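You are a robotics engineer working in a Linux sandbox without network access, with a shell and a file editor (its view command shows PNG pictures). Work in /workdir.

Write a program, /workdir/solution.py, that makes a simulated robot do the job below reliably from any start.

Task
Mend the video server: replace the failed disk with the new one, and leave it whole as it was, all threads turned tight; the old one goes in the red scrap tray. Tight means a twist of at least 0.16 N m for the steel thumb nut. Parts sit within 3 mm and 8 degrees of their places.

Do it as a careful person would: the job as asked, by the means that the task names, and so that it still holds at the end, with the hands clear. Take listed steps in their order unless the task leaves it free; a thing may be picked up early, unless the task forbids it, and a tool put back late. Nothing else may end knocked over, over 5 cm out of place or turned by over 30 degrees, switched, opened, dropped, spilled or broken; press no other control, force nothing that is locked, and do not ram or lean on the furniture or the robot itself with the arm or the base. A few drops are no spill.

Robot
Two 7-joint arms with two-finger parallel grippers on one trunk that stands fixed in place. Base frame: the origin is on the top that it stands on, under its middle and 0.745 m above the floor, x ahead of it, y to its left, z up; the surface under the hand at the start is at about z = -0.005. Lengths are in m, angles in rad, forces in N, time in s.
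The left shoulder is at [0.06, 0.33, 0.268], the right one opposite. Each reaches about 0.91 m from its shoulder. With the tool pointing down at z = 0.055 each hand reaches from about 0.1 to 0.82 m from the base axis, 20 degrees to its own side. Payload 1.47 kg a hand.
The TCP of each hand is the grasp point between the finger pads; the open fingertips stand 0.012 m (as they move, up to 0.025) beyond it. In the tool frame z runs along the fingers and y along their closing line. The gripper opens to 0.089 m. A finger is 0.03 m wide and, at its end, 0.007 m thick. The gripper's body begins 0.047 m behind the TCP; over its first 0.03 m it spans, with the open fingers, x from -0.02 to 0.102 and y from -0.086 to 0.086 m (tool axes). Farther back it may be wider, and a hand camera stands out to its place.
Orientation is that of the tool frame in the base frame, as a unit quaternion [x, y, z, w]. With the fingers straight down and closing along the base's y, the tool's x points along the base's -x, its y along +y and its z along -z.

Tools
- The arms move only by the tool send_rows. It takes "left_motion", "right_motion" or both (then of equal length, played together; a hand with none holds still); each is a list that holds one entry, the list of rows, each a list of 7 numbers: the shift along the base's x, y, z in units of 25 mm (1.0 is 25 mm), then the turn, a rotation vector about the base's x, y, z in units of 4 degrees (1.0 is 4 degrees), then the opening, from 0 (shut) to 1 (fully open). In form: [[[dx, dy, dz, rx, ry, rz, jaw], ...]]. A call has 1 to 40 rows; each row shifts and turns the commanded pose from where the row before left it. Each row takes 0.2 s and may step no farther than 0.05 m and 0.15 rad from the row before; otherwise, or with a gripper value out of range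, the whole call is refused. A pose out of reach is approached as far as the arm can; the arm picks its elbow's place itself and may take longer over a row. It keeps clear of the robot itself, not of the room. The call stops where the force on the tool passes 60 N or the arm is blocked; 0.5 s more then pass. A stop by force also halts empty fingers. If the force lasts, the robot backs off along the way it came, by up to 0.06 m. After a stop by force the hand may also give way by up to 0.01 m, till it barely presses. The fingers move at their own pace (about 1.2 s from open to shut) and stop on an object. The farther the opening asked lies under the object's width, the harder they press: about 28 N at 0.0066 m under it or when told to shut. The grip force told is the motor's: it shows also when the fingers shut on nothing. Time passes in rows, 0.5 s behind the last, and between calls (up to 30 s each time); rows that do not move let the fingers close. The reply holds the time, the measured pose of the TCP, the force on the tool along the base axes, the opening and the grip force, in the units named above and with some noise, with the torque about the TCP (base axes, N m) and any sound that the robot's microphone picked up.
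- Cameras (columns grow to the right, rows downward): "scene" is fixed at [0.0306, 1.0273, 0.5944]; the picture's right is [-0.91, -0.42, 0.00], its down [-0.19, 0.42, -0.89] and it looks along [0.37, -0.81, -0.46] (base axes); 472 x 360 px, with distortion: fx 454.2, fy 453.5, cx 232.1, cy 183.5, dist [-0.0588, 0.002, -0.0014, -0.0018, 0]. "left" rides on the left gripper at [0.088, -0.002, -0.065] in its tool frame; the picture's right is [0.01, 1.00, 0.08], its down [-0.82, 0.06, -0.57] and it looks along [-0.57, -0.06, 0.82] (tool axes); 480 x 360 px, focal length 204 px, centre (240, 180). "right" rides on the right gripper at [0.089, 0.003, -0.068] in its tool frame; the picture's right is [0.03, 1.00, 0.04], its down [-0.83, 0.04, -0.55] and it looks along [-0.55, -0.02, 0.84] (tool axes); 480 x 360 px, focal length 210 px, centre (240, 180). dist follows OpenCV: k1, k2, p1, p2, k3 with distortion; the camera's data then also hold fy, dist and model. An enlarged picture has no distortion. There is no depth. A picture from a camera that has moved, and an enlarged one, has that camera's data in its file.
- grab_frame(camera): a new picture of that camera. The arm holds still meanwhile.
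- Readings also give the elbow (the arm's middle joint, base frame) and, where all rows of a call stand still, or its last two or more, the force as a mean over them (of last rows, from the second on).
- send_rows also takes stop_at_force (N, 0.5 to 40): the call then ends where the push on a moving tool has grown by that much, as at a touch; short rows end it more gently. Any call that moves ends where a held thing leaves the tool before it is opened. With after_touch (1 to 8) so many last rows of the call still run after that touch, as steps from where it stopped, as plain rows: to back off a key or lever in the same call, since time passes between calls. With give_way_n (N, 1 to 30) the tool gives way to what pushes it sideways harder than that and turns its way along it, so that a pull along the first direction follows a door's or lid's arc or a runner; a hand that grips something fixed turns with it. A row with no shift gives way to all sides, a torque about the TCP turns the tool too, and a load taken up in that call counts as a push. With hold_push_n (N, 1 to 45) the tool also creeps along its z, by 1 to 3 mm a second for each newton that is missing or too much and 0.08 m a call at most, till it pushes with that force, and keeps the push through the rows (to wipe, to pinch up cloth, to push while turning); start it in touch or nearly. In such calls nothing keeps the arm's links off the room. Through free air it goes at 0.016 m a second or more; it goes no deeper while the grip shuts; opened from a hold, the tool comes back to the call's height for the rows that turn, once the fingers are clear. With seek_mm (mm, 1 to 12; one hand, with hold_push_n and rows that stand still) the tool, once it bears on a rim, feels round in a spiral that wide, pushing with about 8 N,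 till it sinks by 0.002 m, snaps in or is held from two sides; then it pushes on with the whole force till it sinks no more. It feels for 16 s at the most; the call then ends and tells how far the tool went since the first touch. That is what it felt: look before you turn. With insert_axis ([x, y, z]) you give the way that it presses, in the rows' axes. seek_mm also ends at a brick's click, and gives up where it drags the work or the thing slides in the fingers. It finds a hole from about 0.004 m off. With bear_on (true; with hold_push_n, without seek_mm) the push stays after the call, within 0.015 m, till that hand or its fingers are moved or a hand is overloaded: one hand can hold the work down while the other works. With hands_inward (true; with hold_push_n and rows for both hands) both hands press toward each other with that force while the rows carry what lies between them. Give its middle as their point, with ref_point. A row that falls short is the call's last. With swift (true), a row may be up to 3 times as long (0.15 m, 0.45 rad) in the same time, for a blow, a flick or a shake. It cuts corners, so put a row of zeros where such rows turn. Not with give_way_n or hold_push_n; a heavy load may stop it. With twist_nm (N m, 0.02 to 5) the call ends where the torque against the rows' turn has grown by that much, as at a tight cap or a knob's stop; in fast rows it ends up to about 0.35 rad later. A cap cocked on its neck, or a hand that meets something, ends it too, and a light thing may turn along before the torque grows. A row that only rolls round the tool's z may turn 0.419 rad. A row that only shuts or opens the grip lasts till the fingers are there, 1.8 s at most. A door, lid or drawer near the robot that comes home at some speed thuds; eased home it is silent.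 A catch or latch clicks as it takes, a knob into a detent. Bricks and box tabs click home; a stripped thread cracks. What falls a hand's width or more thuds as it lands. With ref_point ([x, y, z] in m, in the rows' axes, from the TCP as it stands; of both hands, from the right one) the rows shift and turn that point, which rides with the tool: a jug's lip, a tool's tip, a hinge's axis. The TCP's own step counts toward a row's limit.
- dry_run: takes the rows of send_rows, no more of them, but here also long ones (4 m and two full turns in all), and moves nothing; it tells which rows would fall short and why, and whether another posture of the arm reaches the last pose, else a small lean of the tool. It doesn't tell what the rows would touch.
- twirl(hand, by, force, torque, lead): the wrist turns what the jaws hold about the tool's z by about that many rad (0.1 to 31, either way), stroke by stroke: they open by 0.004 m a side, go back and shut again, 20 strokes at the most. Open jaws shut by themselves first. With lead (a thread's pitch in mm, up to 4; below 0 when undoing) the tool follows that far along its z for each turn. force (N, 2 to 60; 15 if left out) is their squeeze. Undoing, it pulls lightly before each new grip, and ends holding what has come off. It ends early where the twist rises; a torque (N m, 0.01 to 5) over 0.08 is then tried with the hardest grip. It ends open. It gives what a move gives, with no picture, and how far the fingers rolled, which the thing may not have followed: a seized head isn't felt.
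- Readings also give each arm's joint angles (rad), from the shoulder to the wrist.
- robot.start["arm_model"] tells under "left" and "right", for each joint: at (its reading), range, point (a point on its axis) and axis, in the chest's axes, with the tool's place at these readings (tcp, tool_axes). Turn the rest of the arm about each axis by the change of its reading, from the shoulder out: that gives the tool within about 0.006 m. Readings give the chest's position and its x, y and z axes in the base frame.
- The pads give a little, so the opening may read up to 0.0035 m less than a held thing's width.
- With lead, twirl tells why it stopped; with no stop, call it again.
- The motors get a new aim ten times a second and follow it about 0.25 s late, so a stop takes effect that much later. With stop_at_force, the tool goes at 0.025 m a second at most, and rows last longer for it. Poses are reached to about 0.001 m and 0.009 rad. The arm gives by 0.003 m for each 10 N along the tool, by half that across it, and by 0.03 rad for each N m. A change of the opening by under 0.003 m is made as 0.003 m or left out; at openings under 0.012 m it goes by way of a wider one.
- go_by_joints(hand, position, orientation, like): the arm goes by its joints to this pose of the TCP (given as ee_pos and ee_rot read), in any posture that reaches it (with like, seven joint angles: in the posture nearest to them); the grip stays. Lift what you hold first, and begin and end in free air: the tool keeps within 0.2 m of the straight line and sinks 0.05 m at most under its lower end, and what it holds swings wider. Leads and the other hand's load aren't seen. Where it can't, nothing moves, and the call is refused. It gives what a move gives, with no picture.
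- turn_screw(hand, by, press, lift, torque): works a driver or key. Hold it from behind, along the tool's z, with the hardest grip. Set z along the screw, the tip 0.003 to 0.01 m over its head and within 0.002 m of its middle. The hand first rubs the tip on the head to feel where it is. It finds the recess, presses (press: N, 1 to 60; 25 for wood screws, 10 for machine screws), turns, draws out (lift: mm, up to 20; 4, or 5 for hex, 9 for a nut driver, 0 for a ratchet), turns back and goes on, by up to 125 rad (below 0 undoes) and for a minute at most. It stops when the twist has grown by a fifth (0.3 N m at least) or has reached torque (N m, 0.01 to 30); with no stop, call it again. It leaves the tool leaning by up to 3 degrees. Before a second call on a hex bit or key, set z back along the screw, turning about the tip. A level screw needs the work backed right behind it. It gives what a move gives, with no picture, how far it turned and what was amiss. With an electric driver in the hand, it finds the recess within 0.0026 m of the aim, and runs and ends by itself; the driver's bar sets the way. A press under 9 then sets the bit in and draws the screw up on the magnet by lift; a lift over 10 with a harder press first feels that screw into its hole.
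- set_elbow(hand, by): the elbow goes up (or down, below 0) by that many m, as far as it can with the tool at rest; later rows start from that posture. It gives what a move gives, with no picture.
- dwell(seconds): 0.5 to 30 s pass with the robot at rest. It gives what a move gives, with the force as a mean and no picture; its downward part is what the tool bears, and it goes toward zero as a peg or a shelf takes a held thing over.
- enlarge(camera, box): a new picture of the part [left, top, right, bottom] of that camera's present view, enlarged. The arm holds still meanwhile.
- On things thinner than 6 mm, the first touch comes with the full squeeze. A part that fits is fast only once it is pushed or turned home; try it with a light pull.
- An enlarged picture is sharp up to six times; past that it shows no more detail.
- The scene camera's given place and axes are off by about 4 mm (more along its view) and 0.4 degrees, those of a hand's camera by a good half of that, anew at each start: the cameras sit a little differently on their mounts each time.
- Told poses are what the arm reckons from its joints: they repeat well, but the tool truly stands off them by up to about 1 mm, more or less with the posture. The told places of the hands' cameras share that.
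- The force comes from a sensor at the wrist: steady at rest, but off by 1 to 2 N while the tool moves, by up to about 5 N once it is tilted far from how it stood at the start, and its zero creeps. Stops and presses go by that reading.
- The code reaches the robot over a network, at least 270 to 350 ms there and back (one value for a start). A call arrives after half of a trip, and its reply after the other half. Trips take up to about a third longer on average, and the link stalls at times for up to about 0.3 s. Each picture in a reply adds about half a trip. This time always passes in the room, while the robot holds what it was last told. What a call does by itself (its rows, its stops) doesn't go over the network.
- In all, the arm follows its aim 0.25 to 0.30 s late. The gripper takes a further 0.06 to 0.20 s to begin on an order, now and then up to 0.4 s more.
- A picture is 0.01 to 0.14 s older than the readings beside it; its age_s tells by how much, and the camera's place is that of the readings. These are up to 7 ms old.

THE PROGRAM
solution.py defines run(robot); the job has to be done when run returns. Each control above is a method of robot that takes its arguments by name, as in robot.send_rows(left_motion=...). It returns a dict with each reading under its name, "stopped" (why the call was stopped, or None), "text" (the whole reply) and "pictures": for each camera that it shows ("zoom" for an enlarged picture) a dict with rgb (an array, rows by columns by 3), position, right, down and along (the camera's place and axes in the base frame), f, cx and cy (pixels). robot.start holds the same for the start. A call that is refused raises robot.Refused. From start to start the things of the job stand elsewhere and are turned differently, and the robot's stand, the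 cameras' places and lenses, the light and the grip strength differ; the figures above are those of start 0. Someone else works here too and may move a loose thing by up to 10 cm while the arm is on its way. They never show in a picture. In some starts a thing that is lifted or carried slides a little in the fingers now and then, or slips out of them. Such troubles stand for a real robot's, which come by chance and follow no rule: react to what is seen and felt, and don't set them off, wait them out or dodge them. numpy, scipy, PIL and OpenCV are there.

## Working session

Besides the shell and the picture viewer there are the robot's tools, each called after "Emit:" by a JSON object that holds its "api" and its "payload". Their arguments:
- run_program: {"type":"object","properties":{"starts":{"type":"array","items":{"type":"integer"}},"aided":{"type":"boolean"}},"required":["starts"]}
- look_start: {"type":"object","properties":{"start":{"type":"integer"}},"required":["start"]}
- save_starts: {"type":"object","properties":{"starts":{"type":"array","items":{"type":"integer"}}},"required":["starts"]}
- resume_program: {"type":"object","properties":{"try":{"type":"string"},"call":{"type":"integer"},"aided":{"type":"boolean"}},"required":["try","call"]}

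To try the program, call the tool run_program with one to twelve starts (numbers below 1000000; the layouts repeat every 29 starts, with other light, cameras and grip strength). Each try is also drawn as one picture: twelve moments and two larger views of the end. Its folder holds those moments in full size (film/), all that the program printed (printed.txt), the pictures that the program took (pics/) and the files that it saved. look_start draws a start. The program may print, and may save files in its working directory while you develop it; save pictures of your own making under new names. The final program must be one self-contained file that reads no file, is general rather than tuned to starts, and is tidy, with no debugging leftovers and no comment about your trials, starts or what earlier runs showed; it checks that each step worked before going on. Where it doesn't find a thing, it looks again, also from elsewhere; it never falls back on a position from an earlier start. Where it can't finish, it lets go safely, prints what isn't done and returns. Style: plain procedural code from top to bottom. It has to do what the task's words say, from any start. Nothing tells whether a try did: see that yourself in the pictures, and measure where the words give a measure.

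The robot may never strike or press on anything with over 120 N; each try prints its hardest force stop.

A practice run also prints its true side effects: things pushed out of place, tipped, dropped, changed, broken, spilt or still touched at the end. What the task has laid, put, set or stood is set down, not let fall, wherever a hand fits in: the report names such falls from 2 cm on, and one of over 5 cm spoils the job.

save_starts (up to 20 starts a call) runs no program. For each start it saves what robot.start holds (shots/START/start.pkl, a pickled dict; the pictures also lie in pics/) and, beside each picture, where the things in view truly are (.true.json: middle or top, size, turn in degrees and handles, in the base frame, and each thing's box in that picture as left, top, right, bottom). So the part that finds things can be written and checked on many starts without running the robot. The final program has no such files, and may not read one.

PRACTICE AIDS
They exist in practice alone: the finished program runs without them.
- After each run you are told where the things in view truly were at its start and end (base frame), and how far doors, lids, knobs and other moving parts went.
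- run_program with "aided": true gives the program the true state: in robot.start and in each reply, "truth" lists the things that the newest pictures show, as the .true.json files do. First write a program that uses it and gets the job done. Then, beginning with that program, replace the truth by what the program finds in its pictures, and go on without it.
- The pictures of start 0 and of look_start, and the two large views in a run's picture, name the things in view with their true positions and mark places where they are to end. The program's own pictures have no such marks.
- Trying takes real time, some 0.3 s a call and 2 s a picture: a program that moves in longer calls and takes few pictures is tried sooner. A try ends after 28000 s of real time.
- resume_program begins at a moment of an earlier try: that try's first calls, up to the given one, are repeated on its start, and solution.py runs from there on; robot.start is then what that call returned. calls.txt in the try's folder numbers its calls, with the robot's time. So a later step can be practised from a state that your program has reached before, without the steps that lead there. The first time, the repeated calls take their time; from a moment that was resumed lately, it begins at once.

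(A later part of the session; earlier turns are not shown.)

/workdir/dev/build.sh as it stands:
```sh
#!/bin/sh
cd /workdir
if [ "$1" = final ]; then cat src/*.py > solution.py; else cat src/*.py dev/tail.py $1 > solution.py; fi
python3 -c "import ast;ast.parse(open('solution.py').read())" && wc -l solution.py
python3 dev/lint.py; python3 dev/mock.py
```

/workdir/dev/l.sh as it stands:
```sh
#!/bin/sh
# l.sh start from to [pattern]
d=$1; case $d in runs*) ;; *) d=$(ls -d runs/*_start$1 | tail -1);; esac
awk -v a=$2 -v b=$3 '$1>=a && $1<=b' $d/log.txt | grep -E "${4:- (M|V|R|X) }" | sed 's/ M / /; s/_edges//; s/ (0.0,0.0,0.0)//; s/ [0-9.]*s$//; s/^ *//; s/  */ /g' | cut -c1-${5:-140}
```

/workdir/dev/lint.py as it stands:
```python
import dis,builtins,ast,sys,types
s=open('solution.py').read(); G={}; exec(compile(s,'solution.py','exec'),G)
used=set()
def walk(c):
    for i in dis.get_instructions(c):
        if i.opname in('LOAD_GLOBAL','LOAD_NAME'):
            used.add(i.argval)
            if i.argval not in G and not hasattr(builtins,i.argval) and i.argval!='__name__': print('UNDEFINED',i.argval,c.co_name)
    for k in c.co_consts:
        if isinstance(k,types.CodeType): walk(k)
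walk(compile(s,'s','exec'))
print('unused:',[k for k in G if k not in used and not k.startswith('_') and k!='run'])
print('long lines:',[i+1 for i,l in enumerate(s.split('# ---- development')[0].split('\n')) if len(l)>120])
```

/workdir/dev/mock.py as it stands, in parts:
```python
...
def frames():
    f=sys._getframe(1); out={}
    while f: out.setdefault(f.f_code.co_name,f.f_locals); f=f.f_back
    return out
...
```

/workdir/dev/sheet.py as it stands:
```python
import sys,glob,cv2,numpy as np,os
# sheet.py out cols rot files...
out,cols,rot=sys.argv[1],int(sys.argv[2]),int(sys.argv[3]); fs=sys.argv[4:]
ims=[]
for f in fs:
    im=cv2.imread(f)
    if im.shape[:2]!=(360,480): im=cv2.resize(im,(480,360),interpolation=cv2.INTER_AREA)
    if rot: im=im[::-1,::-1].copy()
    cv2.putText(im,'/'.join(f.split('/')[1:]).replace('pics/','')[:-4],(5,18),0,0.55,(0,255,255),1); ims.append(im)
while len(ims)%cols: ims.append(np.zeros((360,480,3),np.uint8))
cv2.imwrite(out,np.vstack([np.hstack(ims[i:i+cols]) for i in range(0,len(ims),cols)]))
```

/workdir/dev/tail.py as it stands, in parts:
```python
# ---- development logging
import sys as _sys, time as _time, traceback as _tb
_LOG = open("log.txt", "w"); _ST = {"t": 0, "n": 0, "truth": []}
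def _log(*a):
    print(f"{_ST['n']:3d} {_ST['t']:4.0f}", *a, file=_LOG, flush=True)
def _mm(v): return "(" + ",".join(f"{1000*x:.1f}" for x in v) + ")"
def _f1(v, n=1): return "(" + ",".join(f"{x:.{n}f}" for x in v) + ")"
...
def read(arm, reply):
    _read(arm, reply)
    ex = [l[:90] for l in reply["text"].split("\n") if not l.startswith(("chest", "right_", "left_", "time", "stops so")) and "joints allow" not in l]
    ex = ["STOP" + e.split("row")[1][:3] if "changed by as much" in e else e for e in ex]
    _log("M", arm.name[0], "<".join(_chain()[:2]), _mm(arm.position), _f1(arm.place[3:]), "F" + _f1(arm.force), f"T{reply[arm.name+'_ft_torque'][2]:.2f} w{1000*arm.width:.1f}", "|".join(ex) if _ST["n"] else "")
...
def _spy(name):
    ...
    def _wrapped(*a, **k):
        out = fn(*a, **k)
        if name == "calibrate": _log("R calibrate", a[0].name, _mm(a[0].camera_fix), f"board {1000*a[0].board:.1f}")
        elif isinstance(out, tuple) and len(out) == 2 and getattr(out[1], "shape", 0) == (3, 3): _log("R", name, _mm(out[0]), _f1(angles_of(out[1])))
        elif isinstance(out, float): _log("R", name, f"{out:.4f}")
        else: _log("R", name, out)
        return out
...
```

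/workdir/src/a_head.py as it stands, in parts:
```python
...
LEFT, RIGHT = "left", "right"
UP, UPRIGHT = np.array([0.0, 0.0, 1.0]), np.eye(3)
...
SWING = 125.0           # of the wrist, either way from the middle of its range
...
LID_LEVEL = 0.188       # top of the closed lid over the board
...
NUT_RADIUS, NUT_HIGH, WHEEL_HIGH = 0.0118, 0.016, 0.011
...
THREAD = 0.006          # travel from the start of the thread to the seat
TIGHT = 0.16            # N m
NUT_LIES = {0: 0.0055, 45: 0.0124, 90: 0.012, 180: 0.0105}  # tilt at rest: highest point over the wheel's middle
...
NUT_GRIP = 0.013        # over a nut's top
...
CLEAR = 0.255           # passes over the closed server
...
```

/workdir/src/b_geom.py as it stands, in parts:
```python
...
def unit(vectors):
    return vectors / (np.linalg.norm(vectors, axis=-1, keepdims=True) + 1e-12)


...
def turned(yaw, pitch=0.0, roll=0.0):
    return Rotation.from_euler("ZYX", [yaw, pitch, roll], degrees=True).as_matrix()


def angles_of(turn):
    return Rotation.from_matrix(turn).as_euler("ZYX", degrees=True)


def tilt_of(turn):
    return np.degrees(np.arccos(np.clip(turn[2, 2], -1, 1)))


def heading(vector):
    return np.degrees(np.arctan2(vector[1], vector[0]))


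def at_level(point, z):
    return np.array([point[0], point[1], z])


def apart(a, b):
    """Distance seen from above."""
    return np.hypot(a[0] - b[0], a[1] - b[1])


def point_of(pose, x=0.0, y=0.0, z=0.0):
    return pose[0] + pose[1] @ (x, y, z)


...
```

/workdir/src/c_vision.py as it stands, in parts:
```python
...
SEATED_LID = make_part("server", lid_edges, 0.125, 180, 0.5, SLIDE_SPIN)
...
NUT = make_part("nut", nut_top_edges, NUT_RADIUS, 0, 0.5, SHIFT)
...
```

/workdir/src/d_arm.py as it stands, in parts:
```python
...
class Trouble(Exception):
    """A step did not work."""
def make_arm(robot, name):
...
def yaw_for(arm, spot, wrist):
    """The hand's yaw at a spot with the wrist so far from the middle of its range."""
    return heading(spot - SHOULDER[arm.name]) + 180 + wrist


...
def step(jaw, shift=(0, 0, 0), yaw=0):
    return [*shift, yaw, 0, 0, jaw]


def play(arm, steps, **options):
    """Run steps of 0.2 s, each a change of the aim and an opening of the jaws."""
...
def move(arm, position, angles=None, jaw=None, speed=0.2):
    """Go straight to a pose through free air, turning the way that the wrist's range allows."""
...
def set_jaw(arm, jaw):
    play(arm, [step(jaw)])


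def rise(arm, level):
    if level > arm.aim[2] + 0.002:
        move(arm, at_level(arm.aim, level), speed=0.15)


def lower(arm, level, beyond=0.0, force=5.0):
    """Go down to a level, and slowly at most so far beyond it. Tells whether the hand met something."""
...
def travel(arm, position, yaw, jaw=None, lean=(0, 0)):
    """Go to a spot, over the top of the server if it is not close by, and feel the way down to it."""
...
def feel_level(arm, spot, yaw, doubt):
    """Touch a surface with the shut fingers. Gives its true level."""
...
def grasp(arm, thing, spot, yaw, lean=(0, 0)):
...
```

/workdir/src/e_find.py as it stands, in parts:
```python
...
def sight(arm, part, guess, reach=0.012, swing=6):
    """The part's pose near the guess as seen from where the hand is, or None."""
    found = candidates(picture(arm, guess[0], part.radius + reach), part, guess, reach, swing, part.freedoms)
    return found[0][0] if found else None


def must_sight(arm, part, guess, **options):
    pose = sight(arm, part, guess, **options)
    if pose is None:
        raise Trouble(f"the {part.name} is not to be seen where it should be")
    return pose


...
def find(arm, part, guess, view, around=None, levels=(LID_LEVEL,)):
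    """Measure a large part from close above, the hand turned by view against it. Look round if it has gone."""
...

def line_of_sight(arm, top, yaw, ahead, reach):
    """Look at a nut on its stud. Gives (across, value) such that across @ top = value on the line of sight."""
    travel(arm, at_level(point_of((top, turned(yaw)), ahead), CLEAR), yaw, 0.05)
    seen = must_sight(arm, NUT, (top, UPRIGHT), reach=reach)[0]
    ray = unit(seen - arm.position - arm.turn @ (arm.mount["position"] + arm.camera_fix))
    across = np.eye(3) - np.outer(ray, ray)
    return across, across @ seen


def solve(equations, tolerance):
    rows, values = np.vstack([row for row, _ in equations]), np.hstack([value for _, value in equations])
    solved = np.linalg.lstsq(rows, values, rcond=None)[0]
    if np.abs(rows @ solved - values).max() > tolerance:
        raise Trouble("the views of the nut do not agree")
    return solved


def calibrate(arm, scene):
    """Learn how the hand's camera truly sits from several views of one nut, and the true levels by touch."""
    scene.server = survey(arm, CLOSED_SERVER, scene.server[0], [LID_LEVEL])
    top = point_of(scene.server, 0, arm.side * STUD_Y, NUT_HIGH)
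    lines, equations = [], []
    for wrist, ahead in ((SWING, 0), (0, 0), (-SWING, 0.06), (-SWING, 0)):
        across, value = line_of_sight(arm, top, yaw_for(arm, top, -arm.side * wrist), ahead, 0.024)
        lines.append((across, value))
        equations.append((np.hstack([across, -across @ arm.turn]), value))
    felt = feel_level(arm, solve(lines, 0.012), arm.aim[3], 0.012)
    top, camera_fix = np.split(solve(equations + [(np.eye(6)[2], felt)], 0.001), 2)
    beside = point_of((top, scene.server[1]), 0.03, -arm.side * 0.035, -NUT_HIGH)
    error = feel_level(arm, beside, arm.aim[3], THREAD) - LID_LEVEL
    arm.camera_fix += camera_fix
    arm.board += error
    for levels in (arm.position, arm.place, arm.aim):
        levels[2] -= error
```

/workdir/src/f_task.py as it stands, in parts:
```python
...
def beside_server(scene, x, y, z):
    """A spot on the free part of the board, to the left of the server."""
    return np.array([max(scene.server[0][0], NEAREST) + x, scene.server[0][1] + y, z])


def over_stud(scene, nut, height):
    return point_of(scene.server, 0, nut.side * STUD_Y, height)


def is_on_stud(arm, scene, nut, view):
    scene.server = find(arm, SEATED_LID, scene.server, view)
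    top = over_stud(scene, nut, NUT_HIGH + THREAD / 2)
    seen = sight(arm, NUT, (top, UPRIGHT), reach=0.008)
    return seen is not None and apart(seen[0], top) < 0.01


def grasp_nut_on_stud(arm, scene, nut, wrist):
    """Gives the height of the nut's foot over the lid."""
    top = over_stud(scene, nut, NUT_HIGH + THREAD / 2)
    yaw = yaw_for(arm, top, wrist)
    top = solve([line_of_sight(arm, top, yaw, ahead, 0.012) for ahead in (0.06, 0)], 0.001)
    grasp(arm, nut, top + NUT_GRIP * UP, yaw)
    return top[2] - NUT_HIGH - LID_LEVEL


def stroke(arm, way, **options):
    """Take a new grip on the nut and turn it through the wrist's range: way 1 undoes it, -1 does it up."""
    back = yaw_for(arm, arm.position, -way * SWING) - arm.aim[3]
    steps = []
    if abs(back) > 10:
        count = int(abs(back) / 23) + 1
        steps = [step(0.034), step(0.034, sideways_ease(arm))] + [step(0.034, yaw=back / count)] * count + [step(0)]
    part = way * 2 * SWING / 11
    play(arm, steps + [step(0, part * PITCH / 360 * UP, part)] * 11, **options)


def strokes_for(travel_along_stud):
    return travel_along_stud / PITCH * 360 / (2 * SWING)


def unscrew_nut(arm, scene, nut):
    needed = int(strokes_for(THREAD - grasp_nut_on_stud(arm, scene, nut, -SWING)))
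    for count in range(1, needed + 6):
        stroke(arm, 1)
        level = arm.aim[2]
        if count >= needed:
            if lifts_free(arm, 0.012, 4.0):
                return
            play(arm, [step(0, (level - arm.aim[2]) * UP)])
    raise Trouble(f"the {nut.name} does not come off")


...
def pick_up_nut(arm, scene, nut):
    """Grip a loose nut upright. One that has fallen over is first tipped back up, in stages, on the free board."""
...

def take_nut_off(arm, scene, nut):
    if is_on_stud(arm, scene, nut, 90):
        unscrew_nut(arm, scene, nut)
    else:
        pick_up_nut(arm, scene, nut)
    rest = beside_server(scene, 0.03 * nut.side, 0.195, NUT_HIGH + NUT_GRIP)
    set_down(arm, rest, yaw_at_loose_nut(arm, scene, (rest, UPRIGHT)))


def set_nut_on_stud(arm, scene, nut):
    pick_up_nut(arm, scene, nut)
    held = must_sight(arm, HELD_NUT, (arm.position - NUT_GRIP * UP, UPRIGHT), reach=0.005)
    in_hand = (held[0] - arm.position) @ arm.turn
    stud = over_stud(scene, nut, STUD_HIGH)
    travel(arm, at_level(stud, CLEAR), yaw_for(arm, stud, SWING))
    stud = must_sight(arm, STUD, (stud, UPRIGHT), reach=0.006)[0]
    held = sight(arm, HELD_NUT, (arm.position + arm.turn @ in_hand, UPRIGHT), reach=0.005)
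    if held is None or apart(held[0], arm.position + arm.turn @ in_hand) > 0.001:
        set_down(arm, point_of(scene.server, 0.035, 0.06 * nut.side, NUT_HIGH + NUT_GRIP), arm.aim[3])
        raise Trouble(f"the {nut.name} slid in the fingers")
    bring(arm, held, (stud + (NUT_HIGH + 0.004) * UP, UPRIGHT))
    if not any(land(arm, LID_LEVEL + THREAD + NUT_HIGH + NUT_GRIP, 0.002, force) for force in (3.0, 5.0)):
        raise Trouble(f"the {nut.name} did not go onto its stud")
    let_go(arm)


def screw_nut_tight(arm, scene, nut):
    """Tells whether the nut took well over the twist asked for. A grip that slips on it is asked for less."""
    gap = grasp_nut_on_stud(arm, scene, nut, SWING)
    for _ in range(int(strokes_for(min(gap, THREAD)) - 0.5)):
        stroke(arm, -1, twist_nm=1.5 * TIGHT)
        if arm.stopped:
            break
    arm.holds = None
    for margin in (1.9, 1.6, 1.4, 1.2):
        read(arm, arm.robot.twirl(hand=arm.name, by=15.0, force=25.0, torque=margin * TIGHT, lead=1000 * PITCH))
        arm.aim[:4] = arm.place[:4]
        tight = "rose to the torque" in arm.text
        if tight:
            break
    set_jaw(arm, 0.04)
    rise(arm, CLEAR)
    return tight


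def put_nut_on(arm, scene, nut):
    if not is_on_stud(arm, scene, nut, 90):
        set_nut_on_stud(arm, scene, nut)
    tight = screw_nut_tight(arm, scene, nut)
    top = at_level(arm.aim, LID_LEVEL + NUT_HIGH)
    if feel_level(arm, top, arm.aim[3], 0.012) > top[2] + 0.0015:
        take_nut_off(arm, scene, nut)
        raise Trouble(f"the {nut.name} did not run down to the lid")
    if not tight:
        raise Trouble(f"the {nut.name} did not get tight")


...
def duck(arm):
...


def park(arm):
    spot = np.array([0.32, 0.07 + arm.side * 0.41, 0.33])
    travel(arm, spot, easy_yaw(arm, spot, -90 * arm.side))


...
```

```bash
    bay = bay_pose(scene.server, *scene.bay)
    way = grasp_standing_disk(arm, scene, scene.new, bay)
    rise(arm, HIGH)
    travel(arm, at_level(bay[0], HIGH), angles_of(bay[1])[0] + way)
    in_view = open_server_part([y for y in BAY_Y if abs(y - scene.bay[0]) > 0.05])
    scene.server = unless_moved(scene.server, must_sight(arm, in_view, scene.server))
    bay = bay_pose(scene.server, *scene.bay)
    seen = must_sight(arm, HELD_DISK, (arm.position - DISK_GRIP * UP, bay[1]), reach=0.008, swing=0)
    held = unless_moved((arm.position - DISK_GRIP * UP, arm.turn @ turned(way)), seen)
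    bring(arm, held, (bay[0] + (DISK_SIZE[2] + 0.03) * UP, bay[1]))
    level = arm.aim[2] - DISK_SIZE[2] - 0.03
    for _ in range(4):
        if land(arm, level, 0.009, force=12.0):
            return
        play(arm, [step(0, 2 * sideways_ease(arm) + 0.012 * UP)])
    raise Trouble("the new disk did not go into its bay")


def fit_new_disk(arm, scene):
    look_into_server(arm, scene)
    bay = bay_pose(scene.server, *scene.bay)
    if apart(scene.new.spot, bay[0]) > 0.02:
        insert_new_disk(arm, scene)
    else:
        grasp_disk_in_bay(arm, scene, scene.new, grip_way(arm, bay))
    snapped = strain(arm, -1, 48.0, "snap")
    let_go(arm)
    rise(arm, CLEAR - 0.025)
    proud = feel_tab(arm, bay_pose(scene.server, *scene.bay), arm.aim[3]) - scene.seat_level
    if proud > (0.001 if snapped else 0.0006):
        raise Trouble("the new disk is not home")


# ---------------------------------------------------------------- the job

def duck(arm):
    move(arm, at_level(arm.position, min(arm.position[2], OVERLOOK)))


def park(arm):
    spot = np.array([0.32, 0.07 + arm.side * 0.41, 0.33])
    travel(arm, spot, easy_yaw(arm, spot, -90 * arm.side))


def make_scene():
    """What is known of the things; until they are seen they are sought straight ahead."""
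    ahead = np.array([NEAREST, 0.05, LID_LEVEL])
    nut = partial(SimpleNamespace, spot=ahead, width=2 * NUT_RADIUS, opening=0.036, carried_at=CLEAR)
    disk = partial(SimpleNamespace, spot=ahead, width=TAB_SIZE[1], opening=0.022, carried_at=HIGH)
    return SimpleNamespace(
        server=(ahead, UPRIGHT), bay=None, seat_level=np.inf,
        nuts=(nut(name="left nut", side=1), nut(name="right nut", side=-1)),
        lid=SimpleNamespace(name="lid", spot=ahead, width=HANDLE_SIZE[0], opening=0.036, carried_at=CLEAR),
        failed=disk(name="failed disk", colour=RED), new=disk(name="new disk", colour=BLUE))


def attempt(name, action, arm, *things):
    for _ in range(TRIES):
        try:
            back_off(arm)
            action(arm, *things)
            return True
        except (Trouble, arm.robot.Refused) as trouble:
            print(f"{name}: {trouble}")
    return False


def run(robot):
    left, right, scene = make_arm(robot, LEFT), make_arm(robot, RIGHT), make_scene()
    left_nut, right_nut = scene.nuts
    steps = [
        ("lowering the left hand", duck, left),
        ("parking the left hand", park, left),
        ("lowering the right hand", duck, right),
        ("gauging the right hand", calibrate, right, scene),
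        ("parking the right hand", park, right),
        ("gauging the left hand", calibrate, left, scene),
        ("taking off the left nut", take_nut_off, left, scene, left_nut),
        ("taking off the right nut", take_nut_off, left, scene, right_nut),
        ("taking off the lid", take_lid_off, left, scene),
        ("parking the left hand", park, left),
        ("finding the failed disk", find_failed_disk, right, scene),
        ("scrapping the failed disk", scrap_failed_disk, right, scene),
        ("fitting the new disk", fit_new_disk, right, scene),
        ("parking the right hand", park, right),
        ("putting on the lid", put_lid_on, left, scene),
        ("screwing on the right nut", put_nut_on, left, scene, right_nut),
        ("screwing on the left nut", put_nut_on, left, scene, left_nut),
    ]
    while steps and attempt(*steps[0]):
        steps.pop(0)
    for arm in (left, right):
        attempt(f"parking the {arm.name} hand", park, arm)
    print("Not done: " + ", ".join(name for name, *_ in steps) if steps else "The server is mended.")
E
python3 - <<'E'
p='/workdir/src/c_vision.py'; s=open(p).read()
a=s.index('def refine('); b=s.index('def match(')
s=s[:a]+'''def refine(cam, model, pose, freedoms, span):
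    """Pull the model onto the edges within about span pixels. Gives the pose and its support."""
    position, turn = pose
    taps = np.linspace(-2.5, 2.5, 31)
    window = np.exp(-taps ** 2 / 2)
    for width in np.geomspace(max(span, 1.2), 1.2, 10):
        edges = model((cam["position"] - position) @ turn)
        arms = edges[:, :3] @ turn.T
        at = project(cam, position + arms)
        along = unit(project(cam, position + arms + 1e-4 * edges[:, 3:] @ turn.T) - at)
        normal = np.c_[-along[:, 1], along[:, 0]]
        agree, strength = edge_response(edge_field(cam, 1.0), at[:, :1] + normal[:, :1] * taps * width,
                                        at[:, 1:] + normal[:, 1:] * taps * width, along[:, :1], along[:, 1:])
        mass = window * (strength * np.clip(agree, 0, 1) ** 2) ** 2
        contrast = np.sqrt(mass.sum(1) / window.sum())
        weight = contrast / (contrast + 2.0)
        slopes = [((project(cam, position + arms + 1e-5 * (f[:3] + np.cross(f[3:], arms))) - at) * normal).sum(1)
                  for f in freedoms]
        rows = 1e5 * np.array(slopes) * weight
        gaps = weight * width * (mass @ taps) / (mass.sum(1) + 1e-6)
        change = np.linalg.solve(rows @ rows.T + 0.25 * np.eye(len(freedoms)), rows @ gaps) @ freedoms
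        position, turn = position + change[:3], Rotation.from_rotvec(change[3:]).as_matrix() @ turn
    return (position, turn), edge_scores(cam, model, position[None], turn, 1.0)[0]


def match(cam, model, centre, reach, spacing, turns, freedoms, keep=4):
    """Search a level square about centre. Gives the refined best places as (pose, support), best first."""
    grid = np.arange(-round(reach / spacing), round(reach / spacing) + 1) * spacing
    spots = centre + np.array([(x, y, 0.0) for x in grid for y in grid])
    pixels = cam["f"] * spacing / np.linalg.norm(centre - cam["position"])
    blur = float(np.clip(round(0.6 * pixels), 1, 5))
    scores = np.array([edge_scores(cam, model, spots, turn, blur) for turn in turns])
    found = []
    for _ in range(keep):
        which, where = np.unravel_index(np.argmax(scores), scores.shape)
        found.append(refine(cam, model, (spots[where], turns[which]), freedoms, 1.5 * blur))
        scores[max(which - 3, 0):which + 4, np.linalg.norm(spots - spots[where], axis=1) < 3.5 * spacing] = -1
    return sorted(found, key=lambda item: -item[1])
'''
open(p,'w').write(s)
p='/workdir/dev/tail.py'; s=open(p).read()
s=s.replace('T{arm.twist:.2f}','T{reply[arm.name+\'_ft_torque\'][2]:.2f}').replace('"tab_warmth"','"tab_colour", "sight_loose_nut", "is_on_stud"')
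open(p,'w').write(s)
p='/workdir/dev/mock.py'; s=open(p).read()
s=s.replace("F['grasp']['width']","F['grasp']['thing'].width").replace('tab_warmth','tab_colour')
s=s.replace("if 'grasp' in F and r[6]==0:","if 'grasp' in F and 'travel' not in F and r[6]==0:")
s=s.replace("0.1 if rob.bad() else 0.9)]","0.1 if rob.bad() or ('is_on_stud' in frames() and 'put_nut_on' in frames() and 'take_nut_off' not in frames()) else 0.9+(0.05 if rob.bad(3) else 0))]")
open(p,'w').write(s)
E
sh dev/build.sh; python3 dev/mock.py 40
```

```text
1138 solution.py
unused: []
long lines: []
mock: 177 calls 503s: Not done: screwing on the right nut, screwing on the left nut
mock faults ok
mock: 177 calls 503s: Not done: screwing on the right nut, screwing on the left nut
mock faults oksolution.py:800: UserWarning: Gimbal lock detected. Setting third angle to zero since it is not possible to uniquely determine all angles.
  pose = sight_loose_nut(arm, at_level(pose[0], level))
solution.py:682: UserWarning: Gimbal lock detected. Setting third angle to zero since it is not possible to uniquely determine all angles.
  pose = sight_loose_nut(arm, spot + 0.008 * UP)
solution.py:682: UserWarning: Gimbal lock detected. Setting third angle to zero since it is not possible to uniquely determine all angles.
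  pose = sight_loose_nut(arm, spot + 0.008 * UP)
```

```bash
cd /workdir && python3 - <<'E'
p='/workdir/src/e_find.py'; s=open(p).read()
a=s.index('def line_of_sight'); b=s.index('def solve')
s=s[:a]+'''def hover(arm, spot, wrist, ahead):
    yaw = yaw_for(arm, spot, wrist)
    travel(arm, at_level(point_of((spot, turned(yaw)), ahead), CLEAR), yaw, 0.05)


def line_of_sight(arm, seen):
    """Gives (across, value) such that across @ point = value on the line from the hand's camera to a pose."""
    ray = unit(seen[0] - arm.position - arm.turn @ (arm.mount["position"] + arm.camera_fix))
    across = np.eye(3) - np.outer(ray, ray)
    return across, across @ seen[0]


'''+s[b:]
s=s.replace('''        across, value = line_of_sight(arm, top, yaw_for(arm, top, -arm.side * wrist), ahead, 0.024)
''','''        hover(arm, top, -arm.side * wrist, ahead)
        across, value = line_of_sight(arm, must_sight(arm, NUT, (top, UPRIGHT), reach=0.024))
''')
open(p,'w').write(s)
p='/workdir/src/f_task.py'; s=open(p).read()
a=s.index('def is_on_stud'); b=s.index('def stroke(')
s=s[:a]+'''def nut_on_stud(arm, scene, nut, wrist):
    """The top of the nut if it is on its stud, else None."""
    guess = over_stud(scene, nut, NUT_HIGH + THREAD / 2)
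    lines = []
    for ahead in (0.06, 0):
        hover(arm, guess, wrist, ahead)
        seen = sight(arm, NUT, (guess, UPRIGHT))
        if seen is None:
            return None
        lines.append(line_of_sight(arm, seen))
    top = solve(lines, 0.001)
    return top if apart(top, guess) < 0.007 else None


'''+s[b:]
s=s.replace('''def unscrew_nut(arm, scene, nut):
    needed = int(strokes_for(THREAD - grasp_nut_on_stud(arm, scene, nut, -SWING)))
''','''def unscrew_nut(arm, nut, top):
    grasp(arm, nut, top + NUT_GRIP * UP, arm.aim[3])
    needed = int(strokes_for(NUT_SEATED + THREAD - top[2]))
''')
s=s.replace('''    if is_on_stud(arm, scene, nut, 90):
        unscrew_nut(arm, scene, nut)
    else:
        pick_up_nut(arm, scene, nut)
''','''    scene.server = find(arm, SEATED_LID, scene.server, 0)
    top = nut_on_stud(arm, scene, nut, -SWING)
    if top is None:
        pick_up_nut(arm, scene, nut)
    else:
        unscrew_nut(arm, nut, top)
''')
s=s.replace('LID_LEVEL + THREAD + NUT_HIGH + NUT_GRIP','NUT_SEATED + THREAD + NUT_GRIP')
s=s.replace('''def screw_nut_tight(arm, scene, nut):''','''def screw_nut_tight(arm, nut, top):''')
s=s.replace('''    gap = grasp_nut_on_stud(arm, scene, nut, SWING)
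    for _ in range(int(strokes_for(min(gap, THREAD)) - 0.5)):''','''    grasp(arm, nut, top + NUT_GRIP * UP, arm.aim[3])
    for _ in range(int(strokes_for(min(top[2] - NUT_SEATED, THREAD)) - 0.5)):''')
a=s.index('def put_nut_on'); b=s.index('        take_nut_off(arm, scene, nut)\n        raise')
s=s[:a]+'''def put_nut_on(arm, scene, nut):
    scene.server = find(arm, SEATED_LID, scene.server, 270)
    top = nut_on_stud(arm, scene, nut, SWING)
    if top is None:
        set_nut_on_stud(arm, scene, nut)
        top = nut_on_stud(arm, scene, nut, SWING)
    if top is None:
        raise Trouble(f"the {nut.name} did not stay on its stud")
    tight = screw_nut_tight(arm, nut, top)
    if feel_level(arm, top, arm.aim[3], 0.012) > NUT_SEATED + 0.0015:
'''+s[b:]
open(p,'w').write(s)
p='/workdir/src/a_head.py'; s=open(p).read()
s=s.replace('''TIGHT = 0.16 ''','''NUT_SEATED = LID_LEVEL + NUT_HIGH
TIGHT = 0.16 ''')
open(p,'w').write(s)
for p in('dev/tail.py','dev/mock.py'):
    s=open(p).read().replace('is_on_stud','nut_on_stud')
    if 'tail' in p:
        s=s.replace('import sys as _sys,','import warnings as _w; _w.simplefilter("ignore")\nimport sys as _sys,').replace('''        else: _log("R", name, out)''','''        elif isinstance(out, np.ndarray): _log("R", name, _mm(out))
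        else: _log("R", name, out)''').replace('_mm(out[0]), _f1(angles_of(out[1])))','_mm(out[0]), _f1(angles_of(out[1])), f"tilt {tilt_of(out[1]):.0f} to {heading(out[1][:,2]):.0f}")')
    else:
        s=s.replace("('nut_on_stud' in frames() and 'put_nut_on' in frames() and 'take_nut_off' not in frames())","('nut_on_stud' in frames() and 'put_nut_on' in frames() and 'top' not in frames()['put_nut_on'])")
    open(p,'w').write(s)
E
cat > dev/x4.py <<'E'

import random as _rnd
def _nuts(): return [(t["centre"],t["tilt"]) for t in _ST["truth"] if "nut" in t["name"]]
def _run(robot):
    _rnd.seed(int(robot.start["left_ee_pos"][0]*1e4))
    left, right, scene = make_arm(robot, LEFT), make_arm(robot, RIGHT), make_scene(); arm=left; nut=scene.nuts[0]
    duck(left); park(left); duck(right); park(right); calibrate(left,scene)
    if not attempt("off",take_nut_off,arm,scene,nut): return
    for k in range(4):
        if not attempt("pick",pick_up_nut,arm,scene,nut): return
        rise(arm,CLEAR)
        if k==0:
            travel(arm,over_stud(scene,nut,CLEAR-LID_LEVEL),270); arm.holds=None
            play(arm,[step(0,(0,0.024,0))]*_rnd.choice([0,1])+[step(0.05,(0,0.024,0))]*4)
        else:
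            travel(arm,beside_server(scene,_rnd.uniform(0,0.04),0.28,CLEAR),_rnd.uniform(70,200),lean=(_rnd.uniform(35,60),0))
            if k==1: lower(arm,0.12)
            arm.holds=None; set_jaw(arm,0.05)
        nut.spot=arm.position; _log("X DROP",k)
        rise(arm,CLEAR); move(arm, arm.aim[:3], (arm.aim[3], 0, 0))
        t=_ST["t"]; ok=attempt("recover",take_nut_off,arm,scene,nut); print(k,ok,round(_ST["t"]-t))
        if not ok: return
E
sh dev/build.sh && sh dev/build.sh dev/x4.py
```

```text
1150 solution.py
unused: []
long lines: []
mock: 409 calls 1039s: Not done: screwing on the right nut, screwing on the left nut
mock faults ok
1172 solution.py
unused: []
long lines: []
mock: 163 calls 487s: 3 True 48
seed 2 y", line 1148, in run
    _run(_Spy(robot))
    ~~~~^^^^^^^^^^^^^
  File "solution.py", line 1166, in _run
    travel(arm,beside_server(scene,_rnd.uniform(0,0.04),0.28,CLEAR),_rnd.uniform(70,200),lean=(_rnd.uniform(35,60),0))
    ~~~~~~^^^^^^^^^^^^^^^^^^^^^^^^^^^^^^^^^^^^^^^^^^^^^^^^^^^^^^^^^^^^^^^^^^^^^^^^^^^^^^^^^^^^^^^^^^^^^^^^^^^^^^^^^^^^
  File "solution.py", line 441, in travel
    move(arm, at_level(position, level) if sinks else position, (yaw, *lean), jaw)
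    ~~~~^^^^^^^^^^^^^^^^^^^^^^^^^^^^^^^^^^^^^^^^^^^^^^^^^^^^^^^^^^^^^^^^^^^^^^^^^^
  File "solution.py", line 403, in move
    play(arm, [[*change / count, arm.jaw if jaw is None else jaw]] * count)
    ~~~~^^^^^^^^^^^^^^^^^^^^^^^^^^^^^^^^^^^^^^^^^^^^^^^^^^^^^^^^^^^^^^^^^^^
  File "solution.py", line 391, in play
    raise Trouble(f"the {lost.name} slipped out of the fingers")
Trouble: the left nut slipped out of the fingers
```

```bash
cd /workdir && sh dev/build.sh >/dev/null; python3 dev/mock.py 0 >/dev/null; grep -m1 -B7 "X TROUBLE" /tmp/mock/log.txt | cut -c1-140
```

```text
238  498 M l stroke<unscrew_nut (335.0,-44.0,222.8) (251.3,0.0,0.0) F(0.0,0.0,0.0) T0.00 w23.6 
239  501 M l lifts_free<unscrew_nut (335.0,-44.0,234.8) (251.3,0.0,0.0) F(0.0,0.0,0.0) T0.00 w23.6 
240  502 M l move<rise (335.0,-44.0,255.0) (251.3,0.0,0.0) F(0.0,0.0,0.0) T0.00 w23.6 
241  505 M l move<travel (305.0,245.0,255.0) (270.0,0.0,0.0) F(0.0,0.0,0.0) T0.00 w23.6 
242  513 M l lower<land (305.0,245.0,30.5) (270.0,0.0,0.0) F(0.0,0.0,0.0) T0.00 w23.6 
243  514 M l land<set_down (305.0,245.0,29.0) (270.0,0.0,0.0) F(0.0,0.0,0.0) T0.00 w23.6 
244  515 M l set_jaw<let_go (305.0,245.0,29.0) (270.0,0.0,0.0) F(0.0,0.0,0.0) T0.00 w36.0 
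244  515 X TROUBLE the right nut did not run down to the lid
```

```bash
cd /workdir && sed -i 's/if feel_level(arm, top, arm.aim\[3\], 0.012) > NUT_SEATED/if feel_level(arm, at_level(top, NUT_SEATED), arm.aim[3], 0.012) > NUT_SEATED/' src/f_task.py && sh dev/build.sh && sh dev/build.sh dev/x4.py | head -4
```

```text
1150 solution.py
unused: []
long lines: []
mock: 219 calls 566s: The server is mended.
mock faults ok
1172 solution.py
unused: []
long lines: []
mock: 163 calls 487s: 3 True 48
```

Emit:
{"api": "run_program", "payload": {"starts": [7,18,11,13], "aided": true}}

```text
start 7: the program ran to its end; ended at 571 s after 226 calls; force stops 1, the hardest at 80 N; side effects: recorder board is still touched; picture: runs/021_start7/film.png
truly, at the start (base frame, m): server lid middle [0.327, -0.014, 0.201], turned -97.0 degrees; new disk middle [0.314, -0.192, 0.088], turned 87.0 degrees; steel thumb nut middle [0.338, 0.079, 0.2], turned -97.0 degrees; steel thumb nut middle [0.316, -0.108, 0.2], turned -97.0 degrees; red scrap tray top [0.312, -0.345, 0.008], turned 89.0 degrees; video server middle [0.327, -0.014, 0.103], turned -97.0 degrees; grey kitting board middle [0.324, -0.002, 0.019], turned -93.0 degrees; red scrap tray middle [0.312, -0.345, 0.021], turned 89.0 degrees; green kitting board middle [0.509, -0.013, 0.733], turned -93.0 degrees; terminal block middle [0.421, 0.193, 0.746], turned -93.0 degrees; steel power box middle [0.509, -0.013, 0.771], turned -93.0 degrees; terminal block middle [0.423, 0.23, 0.746], turned -93.0 degrees; server leaflet middle [0.632, 0.333, 0.126], turned -96.0 degrees; terminal block middle [0.425, 0.267, 0.746], turned -93.0 degrees
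truly, at the end (base frame, m): server lid middle [0.327, -0.014, 0.2], turned -97.0 degrees; new disk middle [0.314, -0.192, 0.088], turned 87.0 degrees; steel thumb nut middle [0.516, 0.274, 0.005], turned -86.0 degrees; steel thumb nut middle [0.316, -0.108, 0.199], turned -97.0 degrees; red scrap tray top [0.312, -0.345, 0.008], turned 89.0 degrees; server leaflet middle [0.66, 0.325, 0.126], turned -91.0 degrees; red scrap tray middle [0.312, -0.345, 0.021], turned 89.0 degrees; grey kitting board middle [0.324, -0.002, 0.019], turned -93.0 degrees; video server middle [0.327, -0.014, 0.103], turned -97.0 degrees; teal t-shirt middle [0.474, -0.617, 0.039], its own corners (two of the hem, then the upper outer ends) [[0.466, -0.746, 0.0], [0.452, -0.604, -0.001], [0.595, -0.723, -0.001], [0.409, -0.689, -0.001]], the middle of its top edge [0.513, -0.486, 0.002], 13% lying open
recover: the left hand did not get where it was sent
recover: the left hand met something on its way down
recover: the left hand met something on its way down
recover: the left hand met something on its way down
recover: the left hand met something on its way down
0 False 361

start 18: the program ran to its end; ended at 447 s after 173 calls; force stops 1, the hardest at 60 N; side effects: the hand isn't clear of nvr lid; picture: runs/021_start18/film.png
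truly, at the start (base frame, m): server lid middle [0.297, 0.167, 0.198], turned -85.0 degrees; new disk middle [0.314, -0.009, 0.086], turned 94.0 degrees; steel thumb nut middle [0.289, 0.26, 0.197], turned -79.0 degrees; steel thumb nut middle [0.305, 0.073, 0.197], turned -85.0 degrees; red scrap tray top [0.323, -0.154, 0.005], turned 94.0 degrees; teal t-shirt middle [0.525, -0.411, 0.036], its own corners (two of the hem, then the upper outer ends) [[0.533, -0.539, -0.003], [0.502, -0.401, -0.004], [0.658, -0.501, -0.004], [0.47, -0.491, -0.004]], the middle of its top edge [0.548, -0.276, 0.0], 13% lying open; terminal block middle [0.37, 0.386, 0.744], turned -86.0 degrees; terminal block middle [0.368, 0.423, 0.744], turned -86.0 degrees; grey tote middle [0.546, -0.409, 0.034], turned 4.0 degrees; terminal block middle [0.365, 0.46, 0.744], turned -86.0 degrees; green kitting board middle [0.484, 0.193, 0.731], turned -86.0 degrees; terminal block middle [0.363, 0.497, 0.744], turned -86.0 degrees; steel power box middle [0.484, 0.193, 0.769], turned -86.0 degrees; video server middle [0.297, 0.167, 0.101], turned -85.0 degrees; terminal block middle [0.36, 0.534, 0.744], turned -86.0 degrees; grey kitting board middle [0.3, 0.18, 0.016], turned -86.0 degrees
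truly, at the end (base frame, m): server lid middle [0.297, 0.167, 0.198], turned -85.0 degrees; new disk middle [0.314, -0.009, 0.086], turned 94.0 degrees; steel thumb nut middle [0.334, 0.458, 0.013], turned 179.0 degrees; steel thumb nut middle [0.305, 0.073, 0.197], turned -85.0 degrees; red scrap tray top [0.323, -0.154, 0.005], turned 94.0 degrees; video server middle [0.297, 0.167, 0.101], turned -85.0 degrees; grey kitting board middle [0.3, 0.18, 0.016], turned -86.0 degrees; teal t-shirt middle [0.525, -0.411, 0.036], its own corners (two of the hem, then the upper outer ends) [[0.533, -0.539, -0.003], [0.502, -0.401, -0.004], [0.658, -0.501, -0.004], [0.47, -0.491, -0.004]], the middle of its top edge [0.548, -0.276, 0.0], 13% lying open; red scrap tray middle [0.323, -0.154, 0.019], turned 94.0 degrees; grey tote middle [0.546, -0.409, 0.034], turned 4.0 degrees; server leaflet middle [0.581, 0.541, 0.124], turned -90.0 degrees
recover: the fingers did not feel a surface where it should be
recover: the left hand did not get where it was sent
recover: the fingers did not feel a surface where it should be
recover: the fingers did not feel a surface where it should be
recover: the fingers did not feel a surface where it should be
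0 False 247

start 11: the program ran to its end; ended at 351 s after 147 calls; force stops 0; side effects: nvr lid is still touched; picture: runs/021_start11/film.png
truly, at the start (base frame, m): server lid middle [0.4, 0.125, 0.198], turned -102.0 degrees; new disk middle [0.379, -0.069, 0.086], turned 87.0 degrees; steel thumb nut middle [0.419, 0.217, 0.197], turned -102.0 degrees; steel thumb nut middle [0.381, 0.033, 0.197], turned -102.0 degrees; red scrap tray top [0.384, -0.203, 0.005], turned 85.0 degrees; video server middle [0.4, 0.125, 0.101], turned -102.0 degrees
truly, at the end (base frame, m): server lid middle [0.4, 0.125, 0.198], turned -102.0 degrees; new disk middle [0.379, -0.069, 0.086], turned 87.0 degrees; steel thumb nut middle [0.422, 0.245, 0.013], turned -10.0 degrees; steel thumb nut middle [0.381, 0.033, 0.197], turned -102.0 degrees; red scrap tray top [0.384, -0.203, 0.005], turned 85.0 degrees; video server middle [0.4, 0.125, 0.101], turned -102.0 degrees; grey kitting board middle [0.39, 0.12, 0.016], turned -93.0 degrees; server leaflet middle [0.693, 0.435, 0.124], turned -93.0 degrees; red scrap tray middle [0.384, -0.203, 0.02], turned 85.0 degrees; teal t-shirt middle [0.538, -0.495, 0.036], its own corners (two of the hem, then the upper outer ends) [[0.53, -0.624, -0.003], [0.516, -0.482, -0.004], [0.659, -0.602, -0.004], [0.473, -0.567, -0.004]], the middle of its top edge [0.578, -0.365, 0.0], 13% lying open; grey tote middle [0.559, -0.496, 0.036], turned -3.0 degrees
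recover: the left hand did not get where it was sent
recover: the left hand did not get where it was sent
recover: the left hand did not get where it was sent
recover: the left hand met something on its way down
recover: the left hand met something on its way down
0 False 140

start 13: the program ran to its end; ended at 342 s after 128 calls; force stops 0; side effects: nvr lid is still touched; nvr nut0 was dropped, not set down; picture: runs/021_start13/film.png
truly, at the start (base frame, m): server lid middle [0.34, 0.094, 0.205], turned -85.0 degrees; new disk middle [0.356, -0.096, 0.092], turned 95.0 degrees; steel thumb nut middle [0.332, 0.187, 0.204], turned -85.0 degrees; steel thumb nut middle [0.348, 0.0, 0.204], turned -85.0 degrees; red scrap tray top [0.386, -0.221, 0.012], turned 91.0 degrees; video server middle [0.34, 0.094, 0.107], turned -85.0 degrees
truly, at the end (base frame, m): server lid middle [0.34, 0.094, 0.205], turned -85.0 degrees; new disk middle [0.356, -0.096, 0.092], turned 95.0 degrees; steel thumb nut middle [0.329, 0.245, 0.016], turned -6.0 degrees; steel thumb nut middle [0.348, 0.0, 0.204], turned -85.0 degrees; red scrap tray top [0.386, -0.221, 0.012], turned 91.0 degrees; video server middle [0.34, 0.094, 0.107], turned -85.0 degrees; grey kitting board middle [0.34, 0.094, 0.023], turned -85.0 degrees; server leaflet middle [0.605, 0.442, 0.13], turned -83.0 degrees; red scrap tray middle [0.386, -0.221, 0.026], turned 91.0 degrees; teal t-shirt middle [0.574, -0.495, 0.043], its own corners (two of the hem, then the upper outer ends) [[0.584, -0.623, 0.004], [0.55, -0.485, 0.003], [0.708, -0.583, 0.003], [0.519, -0.575, 0.003]], the middle of its top edge [0.594, -0.36, 0.006], 13% lying open; grey tote middle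 [0.594, -0.492, 0.044], turned 5.0 degrees
recover: the left hand met something on its way down
recover: the left hand met something on its way down
recover: the left hand met something on its way down
recover: the server was not found
recover: the left hand met something on its way down
0 False 130
```

```bash
cd /workdir && n=$(grep "X DROP" runs/021_start18/log.txt | awk '{print $1}'); sh dev/l.sh 18 $((n+5)) $((n+62)) " (M|R|X) |V far" 120 | sed 's/<[a-z_]*//; s/ T[-0-9.]* / /' | grep -vE "set_jaw|loose_nut None" | head -60
```

```text
74 210 R nut_on_stud None
75 219 l move (335.3,381.4,365.1) (316.0,-0.1,0.0) F(-0.1,0.1,-0.2) w88.7 
76 219 V far_nut (626.0,406.4,8.0) d(337.9,24.9,0.0) (0.48,0.41,0.39,0.31,0.30,0.28,0.27,0.27,0.22,0.22,0.13,0.12)
76 219 V far_nut (303.2,73.4,198.0) d(6.1,-93.9,0.0) (0.53,0.47,0.37,0.29)
84 228 l move (334.9,381.7,364.7) (180.2,-0.1,0.1) F(0.0,0.5,0.1) w88.7 
85 228 V far_nut (25.5,535.0,8.0) d(-262.6,153.5,0.0) (0.87,0.51,0.40,0.39,0.35,0.34,0.33,0.31,0.30,0.25,0.22,0.19)
85 228 V far_nut (189.0,194.0,198.0) d(-108.1,26.6,0.0) (0.43,0.41,0.35,0.28)
86 228 R sight_loose_nut (22.7,535.9,5.5) (143.6,0.0,180.0) tilt 180 to -36
87 232 l move (22.1,535.5,255.3) (275.4,-0.0,0.2) F(0.0,0.2,-0.2) w0.0 
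88 241 l lower (23.1,535.7,61.1) (275.3,-0.1,0.2) F(0.0,0.1,0.5) w0.0 
89 246 l lower (22.6,536.0,30.7) (275.3,-0.1,0.1) F(0.3,0.1,0.6) w0.0 STOP 21
90 247 l land (22.6,536.0,30.6) (275.3,-0.1,0.1) F(0.3,-1.1,3.6) w0.0 
91 248 l move (22.7,536.0,50.9) (275.3,-0.0,0.2) F(0.2,0.6,-0.5) w0.0 
91 248 R feel_level 0.0061
93 250 R sight_loose_nut (15.7,536.7,-4.4) (-175.2,0.0,-180.0) tilt 180 to 5
94 253 l move (15.3,542.3,50.9) (275.3,-0.0,0.2) F(-0.2,0.4,-0.1) w36.0 
95 255 l lower (15.1,542.5,16.6) (275.3,-0.1,0.2) F(-0.1,0.3,-0.3) w36.0 
97 260 l move (15.2,542.2,255.9) (275.3,-0.1,0.1) F(-0.3,0.4,-0.4) w24.1 
98 267 l move (335.3,467.6,255.1) (89.7,70.3,-0.0) F(-1.1,-0.1,0.2) w24.1 
99 279 l lower (335.4,468.0,25.1) (89.4,70.3,-0.4) F(-0.6,-0.2,0.7) w24.1 STOP 25
100 280 l land (335.4,468.1,24.9) (90.2,70.2,0.4) F(-1.1,-0.1,2.8) w24.1 
102 284 l move (334.5,467.0,255.7) (90.7,69.8,1.0) F(-0.9,-0.1,0.3) w36.0 
103 287 l move (334.9,467.8,255.4) (90.0,0.2,0.0) F(0.5,0.0,0.2) w36.0 
104 294 l move (335.1,467.8,365.3) (331.5,0.2,0.2) F(-0.2,0.2,0.1) w88.7 
105 294 V far_nut (334.8,456.7,8.0) d(-0.6,-11.4,0.0) (0.58,0.39,0.38,0.37,0.37,0.34,0.33,0.33,0.30,0.24,0.20,0.02)
105 294 V far_nut (388.6,242.3,198.0) d(91.5,74.9,0.0) (0.37,0.36,0.32,0.29)
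108 294 R sight_loose_nut (386.5,230.2,194.0) (-157.4,90.0,0.0) tilt 90 to -157
109 305 l move (386.9,230.6,254.2) (22.6,0.1,0.2) F(-0.3,0.3,0.1) w0.0 
110 307 l lower (387.1,230.8,248.9) (22.7,0.1,0.2) F(-0.1,0.2,-0.1) w0.0 
111 314 l lower (386.3,230.4,200.6) (22.7,0.1,0.2) F(-0.3,0.3,0.4) w0.0 
111 314 X TROUBLE the fingers did not feel a surface where it should be
112 315 l move (386.6,229.9,255.7) (22.7,-0.0,0.2) F(-0.5,0.8,-0.3) w0.0 
113 317 l move (268.8,157.1,288.0) (20.6,-0.1,0.3) F(-0.3,0.0,0.1) w87.3 
115 320 l move (335.8,297.8,255.2) (38.1,-0.3,0.0) F(-0.4,-0.2,0.3) w49.6 
116 320 R nut_on_stud None
117 329 l move (335.8,467.4,364.9) (331.8,-0.3,0.1) F(0.0,-0.2,-0.2) w88.4 
118 329 V far_nut (335.3,456.9,8.0) d(-0.1,-11.2,0.0) (0.59,0.48,0.41,0.38,0.35,0.34,0.31,0.29,0.28,0.23,0.11,-0.06)
118 329 V far_nut (391.9,241.0,198.0) d(94.5,73.9,0.0) (0.38,0.35,0.31,0.30)
126 329 R sight_loose_nut (619.0,647.9,3.6) (-146.4,45.0,0.0) tilt 45 to -146
127 338 l move (607.1,640.3,260.6) (218.5,0.0,-0.1) F(-1.4,-0.3,-0.6) w0.0 stopped in row 15 (left hand): t
127 338 X TROUBLE the left hand did not get where it was sent
128 345 l move (270.0,158.1,288.8) (20.7,0.1,0.2) F(-0.2,0.3,0.3) w88.7 
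129 346 l move (269.9,155.7,288.8) (20.7,-0.0,0.2) F(-0.1,0.4,0.2) w88.7 
131 349 l move (335.5,297.1,255.0) (38.2,-0.0,0.1) F(-0.2,-0.3,0.1) w49.9 
```

```bash
cd /workdir && for s in 7 11 13; do echo == $s; grep -E " (M|R|X) " runs/021_start$s/log.txt | grep -B4 -m1 "X TROUBLE" | cut -c1-190; grep -c "loose_nut None" runs/021_start$s/log.txt; done; python3 dev/sheet.py dev/s.png 3 0 runs/021_start7/film/11*.png runs/021_start11/film/11*.png runs/021_start13/film/11*.png
```

```text
== 7
100  244 R sight_loose_nut None
101  244 R sight_loose_nut None
102  244 R sight_loose_nut (685.6,114.1,3.6) (-9.5,45.0,0.0) tilt 45 to -10
103  250 M l move<travel (661.1,119.8,256.8) (166.3,2.4,0.4) F(0.9,0.1,-0.9) T0.01 w0.0 stopped in row 15 (left hand): the force on the tool passed its limit at 80 N (the reading
103  250 X TROUBLE the left hand did not get where it was sent
26
== 11
 85  228 R sight_loose_nut (759.2,550.3,3.6) (-171.5,45.0,0.0) tilt 45 to -171
 86  240 M l move<travel (707.7,518.5,272.4) (206.3,0.1,0.0) F(0.1,0.4,0.0) T0.00 w0.0 left hand out of reach, approached as far as the arm can: row 13 (row 13: the arm is stret
 87  241 M l move<travel (707.5,518.7,270.7) (205.8,0.1,-0.1) F(-0.2,0.3,-0.5) T-0.01 w0.0 left hand out of reach, approached as far as the arm can: row 1 (row 1: the arm is stretch
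 88  242 M l move<travel (708.3,519.4,270.3) (205.3,0.2,0.1) F(-0.3,0.3,-0.3) T-0.01 w0.0 left hand out of reach, approached as far as the arm can: row 1 (row 1: the arm is stretch
 88  242 X TROUBLE the left hand did not get where it was sent
30
== 13
 78  224 M l move<travel (334.3,283.9,365.2) (45.5,-0.2,-0.3) F(0.0,-0.2,-0.5) T-0.01 w88.8 
 80  224 R sight_loose_nut (329.3,246.7,10.5) (31.4,0.0,0.0) tilt 0 to 0
 81  232 M l move<travel (329.2,246.2,254.5) (275.1,0.2,0.0) F(0.0,-0.4,-0.1) T-0.01 w0.0 
 82  239 M l lower<travel (329.7,246.4,106.3) (274.9,-0.1,0.1) F(-0.6,0.7,1.2) T-0.04 w0.0 STOP 9 
 82  239 X TROUBLE the left hand met something on its way down
0
```

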